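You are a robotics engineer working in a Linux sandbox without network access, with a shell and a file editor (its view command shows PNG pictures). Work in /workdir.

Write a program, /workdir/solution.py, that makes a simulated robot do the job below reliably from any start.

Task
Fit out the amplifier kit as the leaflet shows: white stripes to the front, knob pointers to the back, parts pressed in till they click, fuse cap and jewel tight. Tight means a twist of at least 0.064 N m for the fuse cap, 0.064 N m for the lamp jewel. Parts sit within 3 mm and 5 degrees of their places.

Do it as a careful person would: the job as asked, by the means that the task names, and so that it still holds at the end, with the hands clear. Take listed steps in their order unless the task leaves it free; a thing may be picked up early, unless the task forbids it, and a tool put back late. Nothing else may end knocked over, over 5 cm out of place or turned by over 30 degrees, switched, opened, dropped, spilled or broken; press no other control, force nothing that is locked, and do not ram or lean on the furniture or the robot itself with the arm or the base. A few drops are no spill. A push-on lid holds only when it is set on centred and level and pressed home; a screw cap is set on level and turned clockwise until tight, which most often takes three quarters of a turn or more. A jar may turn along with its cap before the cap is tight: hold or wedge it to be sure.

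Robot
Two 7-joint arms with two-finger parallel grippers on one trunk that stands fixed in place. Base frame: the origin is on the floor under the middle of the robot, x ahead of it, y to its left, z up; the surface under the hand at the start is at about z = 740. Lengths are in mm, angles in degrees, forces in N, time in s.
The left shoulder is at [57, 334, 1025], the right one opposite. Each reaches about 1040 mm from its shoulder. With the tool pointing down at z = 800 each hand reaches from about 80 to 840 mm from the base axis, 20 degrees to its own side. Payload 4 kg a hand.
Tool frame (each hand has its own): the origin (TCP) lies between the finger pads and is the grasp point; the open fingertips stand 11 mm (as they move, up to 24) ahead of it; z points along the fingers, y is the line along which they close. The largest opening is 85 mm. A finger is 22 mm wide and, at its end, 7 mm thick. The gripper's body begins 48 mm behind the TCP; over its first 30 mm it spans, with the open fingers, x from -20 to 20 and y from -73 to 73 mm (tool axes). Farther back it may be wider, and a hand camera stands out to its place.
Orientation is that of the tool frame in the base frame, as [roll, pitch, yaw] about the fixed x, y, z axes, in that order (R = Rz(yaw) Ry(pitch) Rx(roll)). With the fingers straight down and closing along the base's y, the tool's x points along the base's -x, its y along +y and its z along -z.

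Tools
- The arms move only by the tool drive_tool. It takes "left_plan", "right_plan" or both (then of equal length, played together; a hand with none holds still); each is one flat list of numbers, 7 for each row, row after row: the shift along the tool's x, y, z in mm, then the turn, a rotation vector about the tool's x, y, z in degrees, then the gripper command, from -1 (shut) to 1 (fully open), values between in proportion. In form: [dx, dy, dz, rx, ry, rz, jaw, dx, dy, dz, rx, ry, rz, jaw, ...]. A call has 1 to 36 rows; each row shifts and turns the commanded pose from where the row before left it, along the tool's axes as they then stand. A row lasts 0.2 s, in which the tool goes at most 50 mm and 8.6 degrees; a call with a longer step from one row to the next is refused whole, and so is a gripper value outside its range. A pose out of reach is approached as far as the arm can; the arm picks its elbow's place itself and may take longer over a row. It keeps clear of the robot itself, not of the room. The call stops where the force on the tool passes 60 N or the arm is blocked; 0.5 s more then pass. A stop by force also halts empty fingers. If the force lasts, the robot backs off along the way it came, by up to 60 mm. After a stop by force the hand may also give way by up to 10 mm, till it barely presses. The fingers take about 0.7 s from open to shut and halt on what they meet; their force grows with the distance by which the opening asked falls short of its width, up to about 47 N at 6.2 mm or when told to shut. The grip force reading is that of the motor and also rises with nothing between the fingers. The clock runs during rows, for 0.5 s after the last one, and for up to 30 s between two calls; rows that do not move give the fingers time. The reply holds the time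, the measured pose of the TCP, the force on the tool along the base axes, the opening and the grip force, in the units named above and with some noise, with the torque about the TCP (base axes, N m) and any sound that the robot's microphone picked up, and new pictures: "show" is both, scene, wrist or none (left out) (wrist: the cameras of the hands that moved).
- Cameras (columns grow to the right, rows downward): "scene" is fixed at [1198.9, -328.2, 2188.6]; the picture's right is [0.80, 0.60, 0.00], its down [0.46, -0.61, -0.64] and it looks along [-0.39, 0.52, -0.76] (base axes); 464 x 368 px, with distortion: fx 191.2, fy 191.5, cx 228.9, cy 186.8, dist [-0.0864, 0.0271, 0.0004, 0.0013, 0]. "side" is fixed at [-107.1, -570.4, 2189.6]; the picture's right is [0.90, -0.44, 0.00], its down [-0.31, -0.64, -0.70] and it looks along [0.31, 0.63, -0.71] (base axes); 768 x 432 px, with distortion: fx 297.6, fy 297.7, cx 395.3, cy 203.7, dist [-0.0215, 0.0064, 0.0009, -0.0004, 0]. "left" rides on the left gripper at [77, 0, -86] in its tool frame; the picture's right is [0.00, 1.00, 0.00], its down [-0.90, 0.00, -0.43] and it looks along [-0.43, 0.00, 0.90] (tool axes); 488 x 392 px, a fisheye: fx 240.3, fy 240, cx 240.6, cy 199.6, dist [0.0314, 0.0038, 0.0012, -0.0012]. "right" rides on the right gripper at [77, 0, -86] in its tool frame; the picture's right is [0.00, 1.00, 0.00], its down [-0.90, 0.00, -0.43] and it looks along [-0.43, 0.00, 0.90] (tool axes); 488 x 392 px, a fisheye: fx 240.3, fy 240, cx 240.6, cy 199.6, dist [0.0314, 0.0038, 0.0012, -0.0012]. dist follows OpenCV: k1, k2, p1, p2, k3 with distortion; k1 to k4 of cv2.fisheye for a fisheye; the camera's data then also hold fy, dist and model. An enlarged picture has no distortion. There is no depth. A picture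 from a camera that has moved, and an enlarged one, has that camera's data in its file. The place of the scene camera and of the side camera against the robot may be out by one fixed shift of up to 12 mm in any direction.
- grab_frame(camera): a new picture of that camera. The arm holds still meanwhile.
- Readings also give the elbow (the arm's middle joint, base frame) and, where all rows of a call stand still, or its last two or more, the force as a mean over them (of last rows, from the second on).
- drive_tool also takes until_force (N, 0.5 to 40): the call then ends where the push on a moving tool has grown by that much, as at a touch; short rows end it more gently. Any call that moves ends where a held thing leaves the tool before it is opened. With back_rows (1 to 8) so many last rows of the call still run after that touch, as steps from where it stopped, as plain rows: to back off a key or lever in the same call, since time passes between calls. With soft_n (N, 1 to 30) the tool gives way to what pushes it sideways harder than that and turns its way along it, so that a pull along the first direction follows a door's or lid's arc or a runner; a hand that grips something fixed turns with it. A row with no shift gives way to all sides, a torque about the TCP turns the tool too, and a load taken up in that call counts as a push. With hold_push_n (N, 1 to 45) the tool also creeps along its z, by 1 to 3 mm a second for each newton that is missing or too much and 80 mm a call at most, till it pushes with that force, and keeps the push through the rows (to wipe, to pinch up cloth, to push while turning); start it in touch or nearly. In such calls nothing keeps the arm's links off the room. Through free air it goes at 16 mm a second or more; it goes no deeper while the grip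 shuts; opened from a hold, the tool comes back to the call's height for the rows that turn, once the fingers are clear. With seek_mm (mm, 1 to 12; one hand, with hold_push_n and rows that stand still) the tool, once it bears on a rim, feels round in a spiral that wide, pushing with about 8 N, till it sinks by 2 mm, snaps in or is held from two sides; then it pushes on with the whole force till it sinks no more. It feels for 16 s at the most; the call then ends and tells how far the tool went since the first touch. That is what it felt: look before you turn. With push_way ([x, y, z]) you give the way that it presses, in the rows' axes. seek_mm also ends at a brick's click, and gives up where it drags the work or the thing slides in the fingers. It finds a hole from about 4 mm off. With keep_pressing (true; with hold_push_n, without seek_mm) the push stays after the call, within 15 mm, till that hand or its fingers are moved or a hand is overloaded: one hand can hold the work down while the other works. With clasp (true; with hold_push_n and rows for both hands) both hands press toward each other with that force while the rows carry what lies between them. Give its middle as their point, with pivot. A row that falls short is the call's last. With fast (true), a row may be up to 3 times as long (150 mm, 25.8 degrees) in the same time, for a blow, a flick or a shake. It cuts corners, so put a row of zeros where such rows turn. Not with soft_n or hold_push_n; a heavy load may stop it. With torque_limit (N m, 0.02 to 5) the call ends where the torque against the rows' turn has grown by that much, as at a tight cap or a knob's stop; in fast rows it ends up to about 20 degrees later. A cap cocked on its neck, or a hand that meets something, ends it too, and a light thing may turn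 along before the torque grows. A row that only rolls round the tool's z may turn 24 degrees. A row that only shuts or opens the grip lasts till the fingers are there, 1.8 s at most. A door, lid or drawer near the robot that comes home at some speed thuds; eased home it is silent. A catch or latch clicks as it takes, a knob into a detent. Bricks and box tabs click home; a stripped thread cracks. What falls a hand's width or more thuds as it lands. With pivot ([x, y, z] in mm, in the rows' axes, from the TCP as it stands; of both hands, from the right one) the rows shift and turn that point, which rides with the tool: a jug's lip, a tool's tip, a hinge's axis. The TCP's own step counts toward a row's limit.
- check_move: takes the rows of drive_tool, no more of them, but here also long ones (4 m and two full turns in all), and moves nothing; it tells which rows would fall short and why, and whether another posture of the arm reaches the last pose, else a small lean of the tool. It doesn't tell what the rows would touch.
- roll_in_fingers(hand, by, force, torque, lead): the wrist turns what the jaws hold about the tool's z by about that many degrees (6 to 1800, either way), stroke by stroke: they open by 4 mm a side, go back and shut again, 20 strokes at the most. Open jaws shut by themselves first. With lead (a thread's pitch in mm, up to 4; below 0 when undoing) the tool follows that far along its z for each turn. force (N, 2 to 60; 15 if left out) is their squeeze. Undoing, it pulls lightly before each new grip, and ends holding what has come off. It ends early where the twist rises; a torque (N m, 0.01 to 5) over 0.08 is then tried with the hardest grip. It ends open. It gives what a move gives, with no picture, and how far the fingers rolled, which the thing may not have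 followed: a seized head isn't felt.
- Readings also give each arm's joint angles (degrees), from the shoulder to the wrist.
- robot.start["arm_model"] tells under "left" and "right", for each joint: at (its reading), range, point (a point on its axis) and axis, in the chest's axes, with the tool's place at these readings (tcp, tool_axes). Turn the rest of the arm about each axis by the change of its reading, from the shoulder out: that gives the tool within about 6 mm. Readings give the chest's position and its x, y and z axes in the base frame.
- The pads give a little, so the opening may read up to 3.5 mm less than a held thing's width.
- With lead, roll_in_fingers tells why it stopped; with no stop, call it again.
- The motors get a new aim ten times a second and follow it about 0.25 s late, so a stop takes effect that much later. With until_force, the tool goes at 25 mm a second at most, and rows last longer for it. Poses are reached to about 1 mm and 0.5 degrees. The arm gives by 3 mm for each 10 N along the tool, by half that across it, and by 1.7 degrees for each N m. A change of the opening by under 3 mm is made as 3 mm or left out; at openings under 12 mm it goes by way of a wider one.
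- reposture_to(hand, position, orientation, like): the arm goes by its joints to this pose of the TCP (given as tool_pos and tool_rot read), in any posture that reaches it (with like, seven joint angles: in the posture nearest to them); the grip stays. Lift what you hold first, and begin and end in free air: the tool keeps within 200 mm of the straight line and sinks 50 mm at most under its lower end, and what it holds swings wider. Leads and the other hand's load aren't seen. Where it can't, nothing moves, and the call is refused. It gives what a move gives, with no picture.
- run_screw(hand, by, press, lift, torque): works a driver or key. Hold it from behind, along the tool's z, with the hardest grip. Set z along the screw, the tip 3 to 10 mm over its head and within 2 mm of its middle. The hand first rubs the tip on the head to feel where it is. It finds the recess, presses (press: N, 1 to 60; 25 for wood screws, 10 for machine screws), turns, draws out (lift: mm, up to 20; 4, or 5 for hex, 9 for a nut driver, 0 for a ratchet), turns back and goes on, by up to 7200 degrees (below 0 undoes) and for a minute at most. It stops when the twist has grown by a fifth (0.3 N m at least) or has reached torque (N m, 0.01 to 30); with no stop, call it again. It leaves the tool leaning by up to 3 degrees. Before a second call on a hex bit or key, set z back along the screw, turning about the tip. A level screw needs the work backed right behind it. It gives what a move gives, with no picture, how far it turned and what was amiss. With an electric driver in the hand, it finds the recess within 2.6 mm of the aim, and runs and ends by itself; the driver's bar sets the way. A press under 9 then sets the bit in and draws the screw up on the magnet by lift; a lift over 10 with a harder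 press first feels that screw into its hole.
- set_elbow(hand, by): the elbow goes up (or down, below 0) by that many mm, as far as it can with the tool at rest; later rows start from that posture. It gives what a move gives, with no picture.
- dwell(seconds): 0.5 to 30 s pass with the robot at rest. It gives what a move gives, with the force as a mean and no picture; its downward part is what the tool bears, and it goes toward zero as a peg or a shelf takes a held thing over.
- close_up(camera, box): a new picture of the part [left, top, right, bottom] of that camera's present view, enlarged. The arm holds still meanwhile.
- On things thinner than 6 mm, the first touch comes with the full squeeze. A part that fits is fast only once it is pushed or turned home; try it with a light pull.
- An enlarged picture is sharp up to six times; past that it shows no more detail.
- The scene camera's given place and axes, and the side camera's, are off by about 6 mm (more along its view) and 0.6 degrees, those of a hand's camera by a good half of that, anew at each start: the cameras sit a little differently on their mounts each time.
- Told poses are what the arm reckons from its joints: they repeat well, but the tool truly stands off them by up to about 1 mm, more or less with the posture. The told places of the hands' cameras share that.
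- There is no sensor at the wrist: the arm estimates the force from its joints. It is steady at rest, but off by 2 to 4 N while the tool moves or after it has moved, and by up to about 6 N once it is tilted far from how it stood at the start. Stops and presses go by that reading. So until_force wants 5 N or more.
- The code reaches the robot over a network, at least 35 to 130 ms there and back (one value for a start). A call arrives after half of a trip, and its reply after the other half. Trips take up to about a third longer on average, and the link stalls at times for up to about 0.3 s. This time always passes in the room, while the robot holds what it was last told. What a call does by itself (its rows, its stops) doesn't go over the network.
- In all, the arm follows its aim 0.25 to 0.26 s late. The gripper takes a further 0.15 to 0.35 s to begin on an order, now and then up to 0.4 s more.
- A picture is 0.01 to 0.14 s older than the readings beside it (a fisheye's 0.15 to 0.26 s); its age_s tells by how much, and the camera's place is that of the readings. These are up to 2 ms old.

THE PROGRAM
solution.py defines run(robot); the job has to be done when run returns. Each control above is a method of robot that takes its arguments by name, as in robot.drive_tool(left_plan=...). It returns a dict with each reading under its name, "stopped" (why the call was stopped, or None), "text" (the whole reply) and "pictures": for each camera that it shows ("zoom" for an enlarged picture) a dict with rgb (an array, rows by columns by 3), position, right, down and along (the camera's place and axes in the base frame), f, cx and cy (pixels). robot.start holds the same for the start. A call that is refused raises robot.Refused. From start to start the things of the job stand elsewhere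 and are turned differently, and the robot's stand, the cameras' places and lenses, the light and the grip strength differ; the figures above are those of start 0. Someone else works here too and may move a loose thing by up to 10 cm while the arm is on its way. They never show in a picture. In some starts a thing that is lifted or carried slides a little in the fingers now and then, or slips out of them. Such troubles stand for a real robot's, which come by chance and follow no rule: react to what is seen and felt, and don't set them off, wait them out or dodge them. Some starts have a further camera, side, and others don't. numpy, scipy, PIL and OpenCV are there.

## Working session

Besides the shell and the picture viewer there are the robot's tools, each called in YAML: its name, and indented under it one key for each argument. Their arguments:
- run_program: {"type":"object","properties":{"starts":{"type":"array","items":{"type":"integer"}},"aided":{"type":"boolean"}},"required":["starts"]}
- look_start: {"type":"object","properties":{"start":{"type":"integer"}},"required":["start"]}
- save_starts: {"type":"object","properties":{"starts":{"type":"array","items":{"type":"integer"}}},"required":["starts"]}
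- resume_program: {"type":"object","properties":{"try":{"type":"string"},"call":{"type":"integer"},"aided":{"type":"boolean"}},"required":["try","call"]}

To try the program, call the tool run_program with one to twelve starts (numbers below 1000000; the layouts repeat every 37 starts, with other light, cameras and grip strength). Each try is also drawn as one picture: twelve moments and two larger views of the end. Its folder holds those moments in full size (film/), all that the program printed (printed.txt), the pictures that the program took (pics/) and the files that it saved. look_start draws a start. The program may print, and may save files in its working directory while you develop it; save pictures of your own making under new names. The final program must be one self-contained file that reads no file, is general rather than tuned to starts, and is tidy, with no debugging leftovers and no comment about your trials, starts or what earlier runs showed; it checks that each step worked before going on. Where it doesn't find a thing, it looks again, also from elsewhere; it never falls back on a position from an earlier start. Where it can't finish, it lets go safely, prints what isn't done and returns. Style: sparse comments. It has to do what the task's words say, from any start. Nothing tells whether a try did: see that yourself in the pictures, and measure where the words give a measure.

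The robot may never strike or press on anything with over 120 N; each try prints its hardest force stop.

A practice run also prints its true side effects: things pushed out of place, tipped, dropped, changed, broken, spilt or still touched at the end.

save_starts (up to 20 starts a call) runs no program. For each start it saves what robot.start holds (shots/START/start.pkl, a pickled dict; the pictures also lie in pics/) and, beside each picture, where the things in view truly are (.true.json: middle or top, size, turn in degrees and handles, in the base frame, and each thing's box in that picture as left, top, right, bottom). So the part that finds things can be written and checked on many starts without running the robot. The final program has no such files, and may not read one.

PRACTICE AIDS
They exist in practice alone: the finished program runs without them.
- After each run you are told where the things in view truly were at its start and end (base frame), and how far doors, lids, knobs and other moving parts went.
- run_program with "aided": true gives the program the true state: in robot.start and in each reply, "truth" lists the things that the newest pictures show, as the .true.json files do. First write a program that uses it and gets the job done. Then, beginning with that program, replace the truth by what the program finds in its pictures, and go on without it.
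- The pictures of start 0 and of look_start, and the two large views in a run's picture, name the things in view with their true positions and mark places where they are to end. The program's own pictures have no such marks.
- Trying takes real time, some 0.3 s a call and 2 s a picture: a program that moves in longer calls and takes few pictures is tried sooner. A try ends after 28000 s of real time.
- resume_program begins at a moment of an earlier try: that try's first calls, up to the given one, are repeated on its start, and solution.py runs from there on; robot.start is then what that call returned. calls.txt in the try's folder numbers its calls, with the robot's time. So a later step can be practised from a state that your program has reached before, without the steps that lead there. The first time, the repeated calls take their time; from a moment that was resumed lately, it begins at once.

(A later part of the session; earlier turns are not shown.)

View /workdir/dev/a.png

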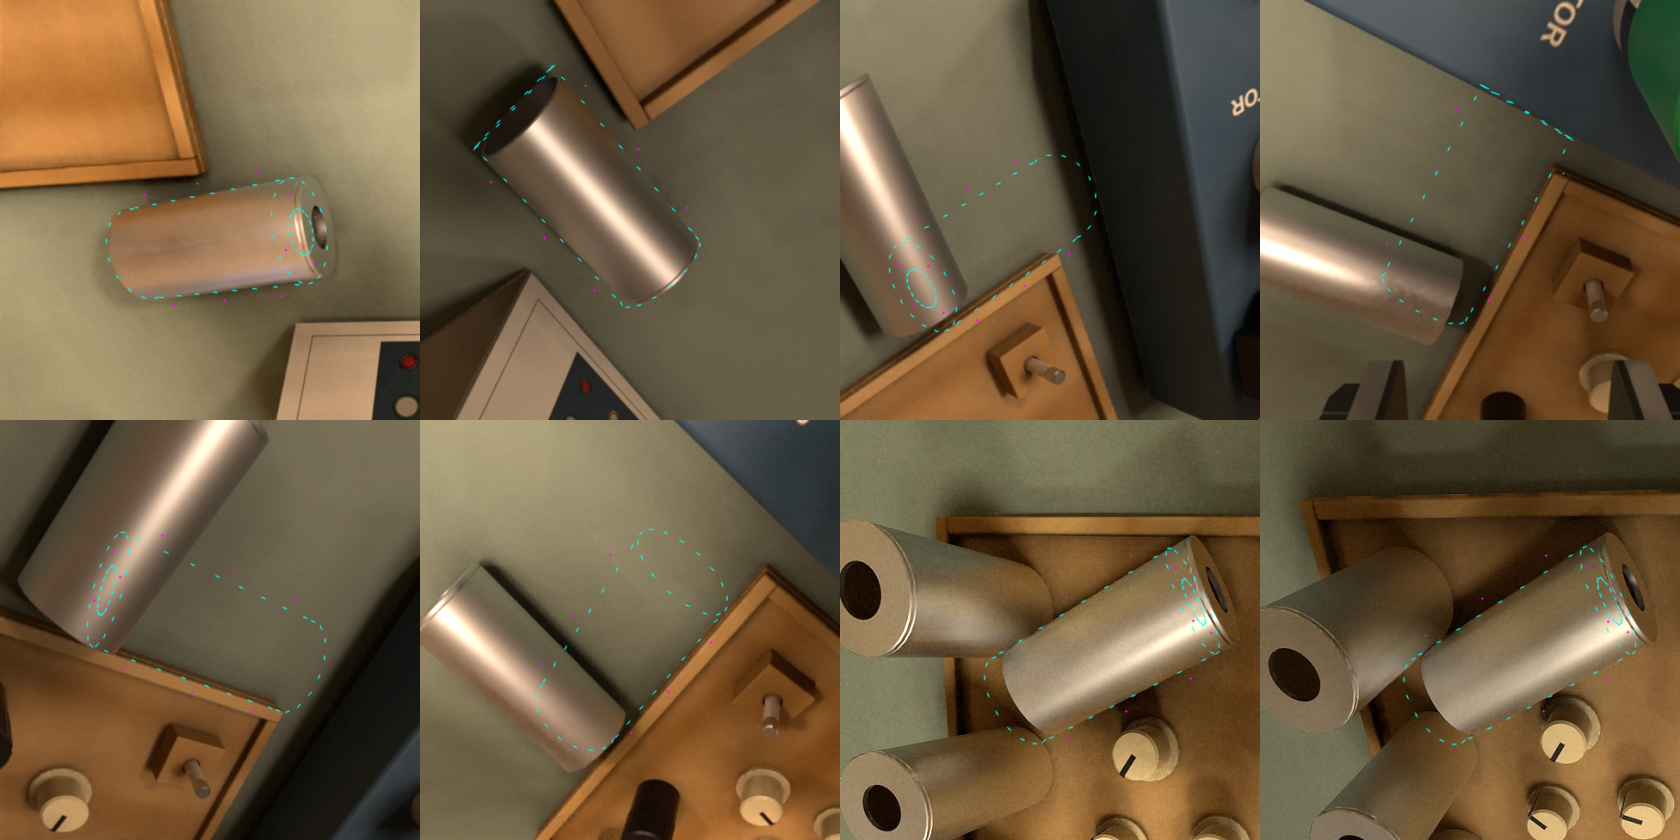

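```bash
cd /workdir; ls; wc -l src/*.py; cat dev/build.sh
```

```text
dev
pics
runs
shots
solution.py
src
start0
  104 src/a_base.py
  258 src/b_vision.py
  314 src/c_find.py
  263 src/d_arm.py
  133 src/e_plan.py
  182 src/f_eyes.py
  255 src/g_job.py
 1509 total
#!/bin/bash
cd /workdir; cat src/[a-y]_*.py > dev/main.py
if [ "$1" == "final" ]; then cp dev/main.py solution.py; else cat dev/main.py ${1:+dev/$1} > solution.py; fi
```

```bash
cd /workdir; cat src/a_base.py src/b_vision.py
```

```text
"""Fits out the amplifier kit: finds the parts with the hand cameras and seats them in the leaflet's order."""
from dataclasses import dataclass, replace
from functools import cached_property, lru_cache
from itertools import product

import cv2
import numpy as np
from scipy.optimize import least_squares
from scipy.spatial.transform import Rotation

UP = np.array([0., 0., 1.])
TABLE, TRAY_FLOOR, TRAY_RIM, BLOCK_TOP, STAND_TOP, DECK, SOCKET_TOP = 740., 746., 750., 757.5, 762., 796., 811.
BOARD, PITCH, RIM, SPIGOT = 100., 66., 6., 12.


@dataclass
class Kind:
    """A part as a solid of revolution, with heights counted from its lower end."""
    walls: list         # (from height, radius, to height, radius, colour)
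    face: tuple         # colour of the top, its dome's height and radius, radius of a ring on it
    clear: float        # how well its outline agrees with a clear picture of it
    grip: tuple         # height at which it is held, its width there, lowest height for a fingertip
    rim: float          # height at which its lower end meets its place
    seat: float         # height of its lower end when home
    count: int = 1
    plug: bool = False
    keyed: bool = False

    @property
    def length(self):
        return self.walls[-1][2] + self.face[1]

    @property
    def radius(self):
        return max(max(w[1], w[3]) for w in self.walls)

    @property
    def rest(self):
        """Lying on a level surface: the height of its middle, and the slope of its axis."""
        middle, points = self.length / 2, [w[k:k + 2] for w in self.walls for k in (0, 2)]
        return max((r0 + (r1 - r0) * (middle - z0) / (z1 - z0), (r1 - r0) / (z1 - z0))
                   for (z0, r0), (z1, r1) in product(points, points) if z0 < middle < z1)


KINDS = {
    'rectifier': Kind([(12, 16, 37.5, 16, 'orange'), (37.5, 14.5, 67, 21.5, 'glass'), (67, 21.5, 84, 14.5, 'glass'),
                       (84, 14.5, 94, 14.5, 'glass')],
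                      ('metal', 10, 14.2, 0), 0.47, (68, 43, 40), 811, 797.8, 1, True, True),
    'output': Kind([(12, 16, 37.5, 16, 'black'), (37.5, 18.5, 89, 18.5, 'glass')],
                   ('metal', 9.5, 18, 0), 0.36, (70, 37, 40), 811, 797.8, 2, True, True),
    'capacitor': Kind([(12, 16.5, 24, 16.5, 'black'), (24, 16.5, 74, 16.5, 'green')],
                      ('metal', 0, 0, 13), 0.45, (55, 33, 26), 811, 797.8, 2, True, True),
    'preamp': Kind([(12, 14.5, 31.5, 14.5, 'red'), (31.5, 13.5, 63, 13.5, 'glass')],
                   ('metal', 9, 13, 0), 0.45, (50, 27, 33), 811, 797.8, 4, True, True),
    'shield': Kind([(0, 18.5, 80, 18.5, None)], ('metal', 0, 0, 8), 0.5, (64, 37, 30), 811, 796, 4),
    'fuse': Kind([(0, 3.15, 6, 3.15, None), (6, 3, 26, 3, 'glass'), (26, 3.15, 32, 2.9, None)],
                 ('metal', 0, 0, 0), 0.35, (27, 6.3, 17.5), 812, 796),
    'cap': Kind([(0, 11.5, 35.5, 11.5, 'black')], ('black', 0, 0, 0), 0.45, (27, 23, 12), 812, 799),
    'jewel': Kind([(0, 12, 14, 12, None)], ('red', 6, 9.5, 0), 0.6, (10, 24, 1.5), 803, 799),
    'knob': Kind([(0, 13, 3, 13, 'cream'), (3, 9.7, 18, 9.7, 'cream')],
                 ('cream', 0, 0, 0), 0.55, (13, 19.3, 3.8), 810, 798, 4, keyed=True),
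}

# Places in the chassis frame (x along it, y to its back), grouped as the leaflet's steps.
STEPS = [
    [('rectifier', -72, 64), ('output', 0, 64), ('output', 72, 64)],
    [('capacitor', -160, -8), ('capacitor', 160, -8)],
    [('preamp', x, -4) for x in (-90, -30, 30, 90)],
    [('shield', x, -4) for x in (-90, -30, 30, 90)],
    [('fuse', -162, -70)],
    [('cap', -162, -70), ('jewel', 162, -70)],
    [('knob', x, -66) for x in (-90, -30, 30, 90)],
]
SCREWED = ('cap', 'jewel')
SOCKETS = np.array([place[1:] for step in STEPS[:3] for place in step], float)


def rot(axis, degrees):
    return Rotation.from_rotvec(np.multiply.outer(degrees, axis), degrees=True).as_matrix()


def unit(v):
    return v / (np.linalg.norm(v, axis=-1, keepdims=True) + 1e-9)


def heading(degrees):
    a = np.radians(degrees)
    return np.stack([np.cos(a), np.sin(a), 0 * a], -1)


def bearing(v):
    return np.degrees(np.arctan2(v[..., 1], v[..., 0]))


def wrap(degrees):
    return (degrees + 180) % 360 - 180


def grid(*axes):
    return np.stack(np.meshgrid(*axes, indexing='ij'), -1).reshape(-1, len(axes)).astype(float)


def ramp(x, zero, one):
    return np.clip((x - zero) / (one - zero), 0, 1)


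# ---------------------------------------------------------------- pictures

BINS = 8
COLOURS = ['red', 'orange', 'green', 'black', 'cream', 'metal', 'wood', 'blue', 'mat', 'ground']
MAT_HUE = np.array([0., -0.23])


class Camera:
    """What is learnt about a hand camera: how it sits on its mount (mm, degrees) and its colour cast."""

    def __init__(self):
        self.fix, self.cast = np.zeros(6), np.zeros(2)

    def balance(self, views):
        """Takes the commonest greenish hue in the pictures for the mat's."""
        hues = np.concatenate([view.hues()[0][::6, ::6].reshape(-1, 2) for view in views])
        hue = MAT_HUE
        for _ in range(10):
            hue = np.average(hues, 0, np.exp(-((hues - hue) ** 2).sum(1) / 0.005) + 1e-12)
        self.cast = self.cast + hue - MAT_HUE


class View:
    """An undistorted picture with its camera."""

    def __init__(self, picture, camera):
        self.picture, self.camera, self.rgb, self.f = picture, camera, picture['rgb'], picture['f']
        self.centre = np.array([picture['cx'], picture['cy']]) - 0.5
        self.correct()

    def correct(self):
        u, _, v = np.linalg.svd(np.stack([self.picture[k] for k in ('right', 'down', 'along')], 1))
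        self.eye = self.picture['position'] + u @ v @ self.camera.fix[:3]
        self.axes = u @ v @ Rotation.from_rotvec(self.camera.fix[3:], degrees=True).as_matrix()

    def project(self, points):
        c = (points - self.eye) @ self.axes
        return self.centre + self.f * c[..., :2] / np.maximum(c[..., 2:], 1)

    def sees(self, points, border=0):
        uv = self.project(points)
        return ((uv >= border) & (uv <= np.array(self.rgb.shape[1::-1]) - 1 - border)).all(-1)

    def sample(self, points, image=None):
        uv = self.project(points).astype(np.float32)
        return cv2.remap(self.rgb if image is None else image, uv[..., 0], uv[..., 1], cv2.INTER_LINEAR)

    def plan(self, middle, half, step, yaw=0., image=None):
        """The picture as seen on the level plane through `middle`; columns run along x, rows along y."""
        g = np.arange(-half, half + step / 2, step)
        return self.sample(middle + g[None, :, None] * heading(yaw) + g[:, None, None] * heading(yaw + 90), image)

    def logs(self, floor):
        return np.log(cv2.GaussianBlur(self.rgb.astype(np.float32), (0, 0), 1.1) + floor)

    def hues(self):
        logs = self.logs(6)
        return logs[..., ::2] - logs[..., 1:2] - self.camera.cast.astype(np.float32), logs

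    @cached_property
    def colours(self):
        hues, logs = self.hues()
        u, v = hues.transpose(2, 0, 1)
        light = logs[..., 1] - np.clip(np.percentile(logs[::4, ::4, 1], 65), np.log(60), np.log(110))

        def near(u0, v0, du, dv):
            return ramp(np.hypot((u - u0) / du, (v - v0) / dv), 1.6, 0.8)
        maps = dict(red=ramp(u, 0.5, 0.75) * ramp(v, -0.85, -0.65),
                    orange=ramp(u, 0.3, 0.42) * ramp(v, -0.65, -0.85),
                    green=ramp(u, -0.1, -0.25) * ramp(v, -0.27, -0.4),
                    black=ramp(light, -0.2, -0.55) * ramp(np.hypot(u - 0.12, v + 0.25), 0.48, 0.33),
                    cream=near(0.15, -0.36, 0.1, 0.12) * ramp(light, -0.5, 0.1),
                    metal=near(0.12, -0.17, 0.09, 0.13) * ramp(light, -1.1, -0.7),
                    wood=near(0.33, -0.58, 0.15, 0.2),
                    blue=ramp(v - u, -0.1, 0.1),
                    mat=near(*MAT_HUE, 0.07, 0.09))
        maps['ground'] = np.maximum(maps['mat'], maps['wood'])
        return (1 + 254 * np.array([maps[c] for c in COLOURS])).astype(np.uint8)

    @cached_property
    def edges(self):
        strength, angle = thin_edges(self.logs(25))
        return [(255 * strength * ramp(np.cos(2 * angle - 2 * np.pi * b / BINS), 0.45, 0.87)).astype(np.uint8)
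                for b in range(BINS)]

    @lru_cache(20)
    def evidence(self, spread):
        """Maps of edges by direction, widened by `spread` pixels, then of colours; 0 only on the border."""
        disc = cv2.getStructuringElement(cv2.MORPH_ELLIPSE, (2 * spread + 1,) * 2)
        maps = [cv2.GaussianBlur(cv2.dilate(edge, disc), (0, 0), 0.3 + 0.45 * spread) for edge in self.edges]
        clutter = [cv2.blur(maps[b - BINS // 2], (2 * spread + 7,) * 2) for b in range(BINS)]
        maps = np.concatenate([[cv2.max(cv2.addWeighted(a, 1, b, -0.7, 0), 1) for a, b in zip(maps, clutter)],
                               self.colours])
        maps[:, [0, -1]] = maps[:, :, [0, -1]] = 0
        return maps

    def edge_maps(self, point, along):
        d = self.project(point + along) - self.project(point)
        return np.round(np.arctan2(d[..., 0], -d[..., 1]) * BINS / np.pi).astype(int) % BINS


def thin_edges(logs):
    gx, gy = cv2.Sobel(logs, -1, 1, 0, scale=1 / 8), cv2.Sobel(logs, -1, 0, 1, scale=1 / 8)
    xx, yy, xy = (gx * gx).sum(-1), (gy * gy).sum(-1), (gx * gy).sum(-1)
    angle = 0.5 * np.arctan2(2 * xy, xx - yy)
    size = np.sqrt(0.5 * (xx + yy + np.hypot(xx - yy, 2 * xy)))
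    y, x = np.indices(size.shape, np.float32)
    crest = np.ones(size.shape, bool)
    for s in (-1, 1):
        crest &= size >= cv2.remap(size, x + s * np.cos(angle), y + s * np.sin(angle), cv2.INTER_LINEAR)
    noise = max(np.percentile(size, 25), 0.002)
    return crest * ramp(size, 2.5 * noise, 2.5 * noise + 0.035) ** 0.7, angle


# ---------------------------------------------------------------- outlines of the parts

def marks_of(kind):
    """Rows of (height, radius, angle, slope, role, weight, map); the roles are named in `outline`."""
    rows, rings = [], {}
    for z0, r0, z1, r1, colour in kind.walls:
        trust = 0.6 if colour == 'glass' else 1
        n = int(np.clip((z1 - z0) / 5, 1, 8))
        for t, s in grid((np.arange(n) + 0.5) / n, (-1, 1)):
            rows.append((z0 + t * (z1 - z0), r0 + t * (r1 - r0), s, (r1 - r0) / (z1 - z0), 0, trust * (z1 - z0) / n, 0))
        if colour != 'glass':
            rings.update({(z0, round(r0)): r0, (z1, round(r1)): r1})
        if colour in COLOURS:
            rows += [(z0 + t * (z1 - z0), r0, a, 0, 3, (z1 - z0) * r0 / 3, BINS + COLOURS.index(colour))
                     for t in (0.25, 0.75) for a in (-0.7, 0.3, 0.7)]
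    colour, height, radius, ring = kind.face
    top, wide = kind.walls[-1][2:4]
    if height:
        if colour != 'metal':
            rings[top, round(radius)] = radius
        rows += [(top, radius, a, 0, 2, radius * np.pi / 10, 0) for a in np.arange(20) * np.pi / 10]
    if ring:
        rings[top, round(ring)] = ring
    for (z, _), r in rings.items():
        rows += [(z, r, a, 0, 1, r * np.pi / 8, 0) for a in np.arange(16) * np.pi / 8]
    r = 0.5 * (ring + wide) if 0 < ring < wide / 2 else 0.5 * (radius or wide)
    rows += [(top + 0.85 * height, r, a, np.inf, 3, wide ** 2 / (16 if colour == 'metal' else 4),
              BINS + COLOURS.index(colour)) for a in (0.4, 2, 3.5, 5.1)]
    rows += [(t * kind.length, kind.radius + 4, s, 0, 4, 1, BINS + COLOURS.index('ground'))
             for t, s in grid((0.15, 0.5, 0.85), (-1, 1))]
    return np.array(rows).T


MARKS = {name: marks_of(kind) for name, kind in KINDS.items()}


def outline(name, view, foot, axis):
    """For each pose, the part's marks in space with their evidence maps and weights."""
    kind = KINDS[name]
    z, r, angle, slope, role, length, layer = MARKS[name]
    flank, _, dome, paint, ground = (role == k for k in range(5))
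    on_top = np.isinf(slope)
    slope = np.where(on_top, 0, slope)
    high = ((view.eye - foot) * axis).sum(-1, keepdims=True)
    out = view.eye - foot - high * axis
    far = np.linalg.norm(out, axis=-1, keepdims=True) + 1e-6
    frame = np.stack([out / far, np.cross(axis, out / far), axis], 1)

    graze = (r + slope * (high - z)) / far
    phi = np.where(flank | ground, angle * np.arccos(np.clip(graze, -1, 1)), angle)
    shown = ~flank | (abs(graze) < 1)
    c, s, one = np.cos(phi), np.sin(phi), np.ones_like(phi)
    point = np.stack([r * c, r * s, z * one], -1)
    along = np.where(flank[:, None], np.stack([slope * c, slope * s, one], -1), np.stack([-s, c, 0 * one], -1))
    solids = [(w[0], w[2], min(w[1], w[3]) * (0.75 if w[4] == 'glass' else 1)) for w in kind.walls]
    if kind.face[1]:
        _, height, radius, _ = kind.face
        top = kind.walls[-1][2]
        lean = np.arctan2(far, (high - top) * radius / height)
        c, s = c[:, dome], s[:, dome]
        point[:, dome] = np.stack([radius * c * np.cos(lean), radius * s, top - height * c * np.sin(lean)], -1)
        along[:, dome] = unit(np.stack([-radius * s * np.cos(lean), radius * c, height * s * np.sin(lean)], -1))
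        shown[:, dome] = c < 1.3 * np.cos(lean) ** 4
        solids.append((top, top + 0.55 * height, 0.8 * radius))

    ray = np.stack([far, 0 * far, high], -1) - point
    nearest = -(point[..., :2] * ray[..., :2]).sum(-1) / ((ray[..., :2] ** 2).sum(-1) + 1e-9)
    rise = np.where(abs(ray[..., 2]) < 1e-3, 1e-3, ray[..., 2])
    for z0, z1, radius in solids:
        a, b = (z0 + 0.3 - point[..., 2]) / rise, (z1 - 0.3 - point[..., 2]) / rise
        a, b = np.maximum(np.minimum(a, b), 0), np.maximum(a, b)
        t = np.clip(nearest, a, b)
        shown &= (b <= a) | (np.hypot(*(point[..., i] + t * ray[..., i] for i in (0, 1))) > radius - 0.3)

    ray = unit(ray)
    facing = np.where(on_top, ray[..., 2], (ray[..., :2] * unit(point[..., :2])).sum(-1))
    weight = shown * length * np.where(paint, np.maximum(facing, 0), np.linalg.norm(np.cross(along, ray), axis=-1))
    for chosen in (role < 3, paint, ground):
        weight[:, chosen] /= weight[:, chosen].sum(1, keepdims=True) + 1e-6
    point = foot[:, None] + point @ frame
    layer = np.where(role < 3, view.edge_maps(point, along @ frame), layer.astype(int))
    return point, layer, weight[..., None] * np.stack([role < 3, paint, ground], -1)


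def border(half, height, layer, weight, centre=(0, 0), count=8):
    """Marks along a level rectangle, as rows of (x, y, height, direction, map, weight); map -1 is an edge."""
    layer = BINS + COLOURS.index(layer) if layer else -1
    half, rows = np.broadcast_to(half, 2), []
    for t, s in grid((np.arange(count) + 0.5) * 2 / count - 1, (-1, 1)):
        rows += [(t * half[0], s * half[1], 0), (s * half[0], t * half[1], 90)]
    return [(centre[0] + x, centre[1] + y, height, a, layer, weight / len(rows)) for x, y, a in rows]


PATTERNS = {name: np.array(rows).T for name, rows in dict(
    chassis=border((200, 100), DECK, None, 1, count=6) + border((190, 92), DECK, 'blue', 0.7, count=4)
    + border((110, 34), DECK, 'blue', 0.3, count=2)
    + [mark for x in (-160, 160) for mark in border((25, 12), 858, 'black', 0.25, (x, 70), 1)]
    + [mark for x, y in SOCKETS for mark in border(12, SOCKET_TOP, 'cream', 1 / 9, (x, y), 1)[:2]],
    block=border(BOARD, BLOCK_TOP, None, 1) + border(BOARD - 6, BLOCK_TOP, 'wood', 1, count=5)
    + border(BOARD + 12, TABLE, 'mat', 1, count=5),
    tray=border(BOARD, TRAY_RIM, None, 0.5) + border(BOARD - RIM, TRAY_RIM, None, 0.5)
    + border(BOARD - 6, TRAY_RIM, 'wood', 1, count=5) + border(BOARD + 12, TABLE, 'mat', 1, count=5),
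    stand=border(12, STAND_TOP, None, 1, count=5) + border(8, STAND_TOP, 'wood', 1, count=1)
    + border(18, TRAY_FLOOR, 'ground', 1, count=1),
).items()}


def pattern(name, view, origin, axis):
    """As `outline`, for the chassis and the boards; `axis` is their x."""
    x, y, z, angle, layer, weight = PATTERNS[name]
    frame = np.stack([axis, np.cross(UP, axis), np.broadcast_to(UP, axis.shape)], 1)
    point = origin[:, None] + np.stack([x, y, z], -1) @ frame
    main = np.isin(layer - BINS, [COLOURS.index('wood'), COLOURS.index('blue')])
    groups = np.stack([layer < 0, main, (layer >= 0) & ~main], -1)
    layer = np.where(layer < 0, view.edge_maps(point, heading(angle) @ frame), layer.astype(int))
    return point, layer, np.broadcast_to(weight[:, None] * groups, (*layer.shape, 3))


def agreement(name, views, foot, axis, shifts, spread):
    """How well edges, colours and surroundings bear out the thing at each pose and shift, about 1 for a clear part."""
    total, seen = np.zeros((2, len(foot), len(shifts), 3), np.float32)
    for view in views:
        if name in KINDS:
            near = view.sees(foot + axis * KINDS[name].length / 2, -20)
        else:
            near = view.sees(foot + UP * TABLE, -150)
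        if not near.any():
            continue
        point, layer, weight = (outline if name in KINDS else pattern)(name, view, foot[near], axis[near])
        a, b = ((point - view.eye) @ view.axes).astype(np.float32), (shifts @ view.axes).astype(np.float32)
        maps = view.evidence(max(1, round(spread * view.f / max(a[..., 2].mean(), 60))))
        _, rows, columns = maps.shape
        x, y, depth = (a[:, None, :, i] + b[None, :, None, i] for i in range(3))
        scale = np.float32(view.f) / np.maximum(depth, 1)
        x = np.clip(x * scale + np.float32(view.centre[0] + 0.5), 0, columns - 1).astype(np.int32)
        y = np.clip(y * scale + np.float32(view.centre[1] + 0.5), 0, rows - 1).astype(np.int32)
        found = maps.ravel()[(layer * rows * columns).astype(np.int32)[:, None] + y * columns + x]
        weight = weight.astype(np.float32)
        total[near] += found @ weight / 255
        seen[near] += (found > 0) @ weight
    edges, colours, surroundings = np.moveaxis(total / np.maximum(seen, 1), -1, 0)
    return edges * (0.35 + 0.65 * colours) * (0.6 + 0.4 * surroundings) / (KINDS[name].clear if name in KINDS else 0.42)
```

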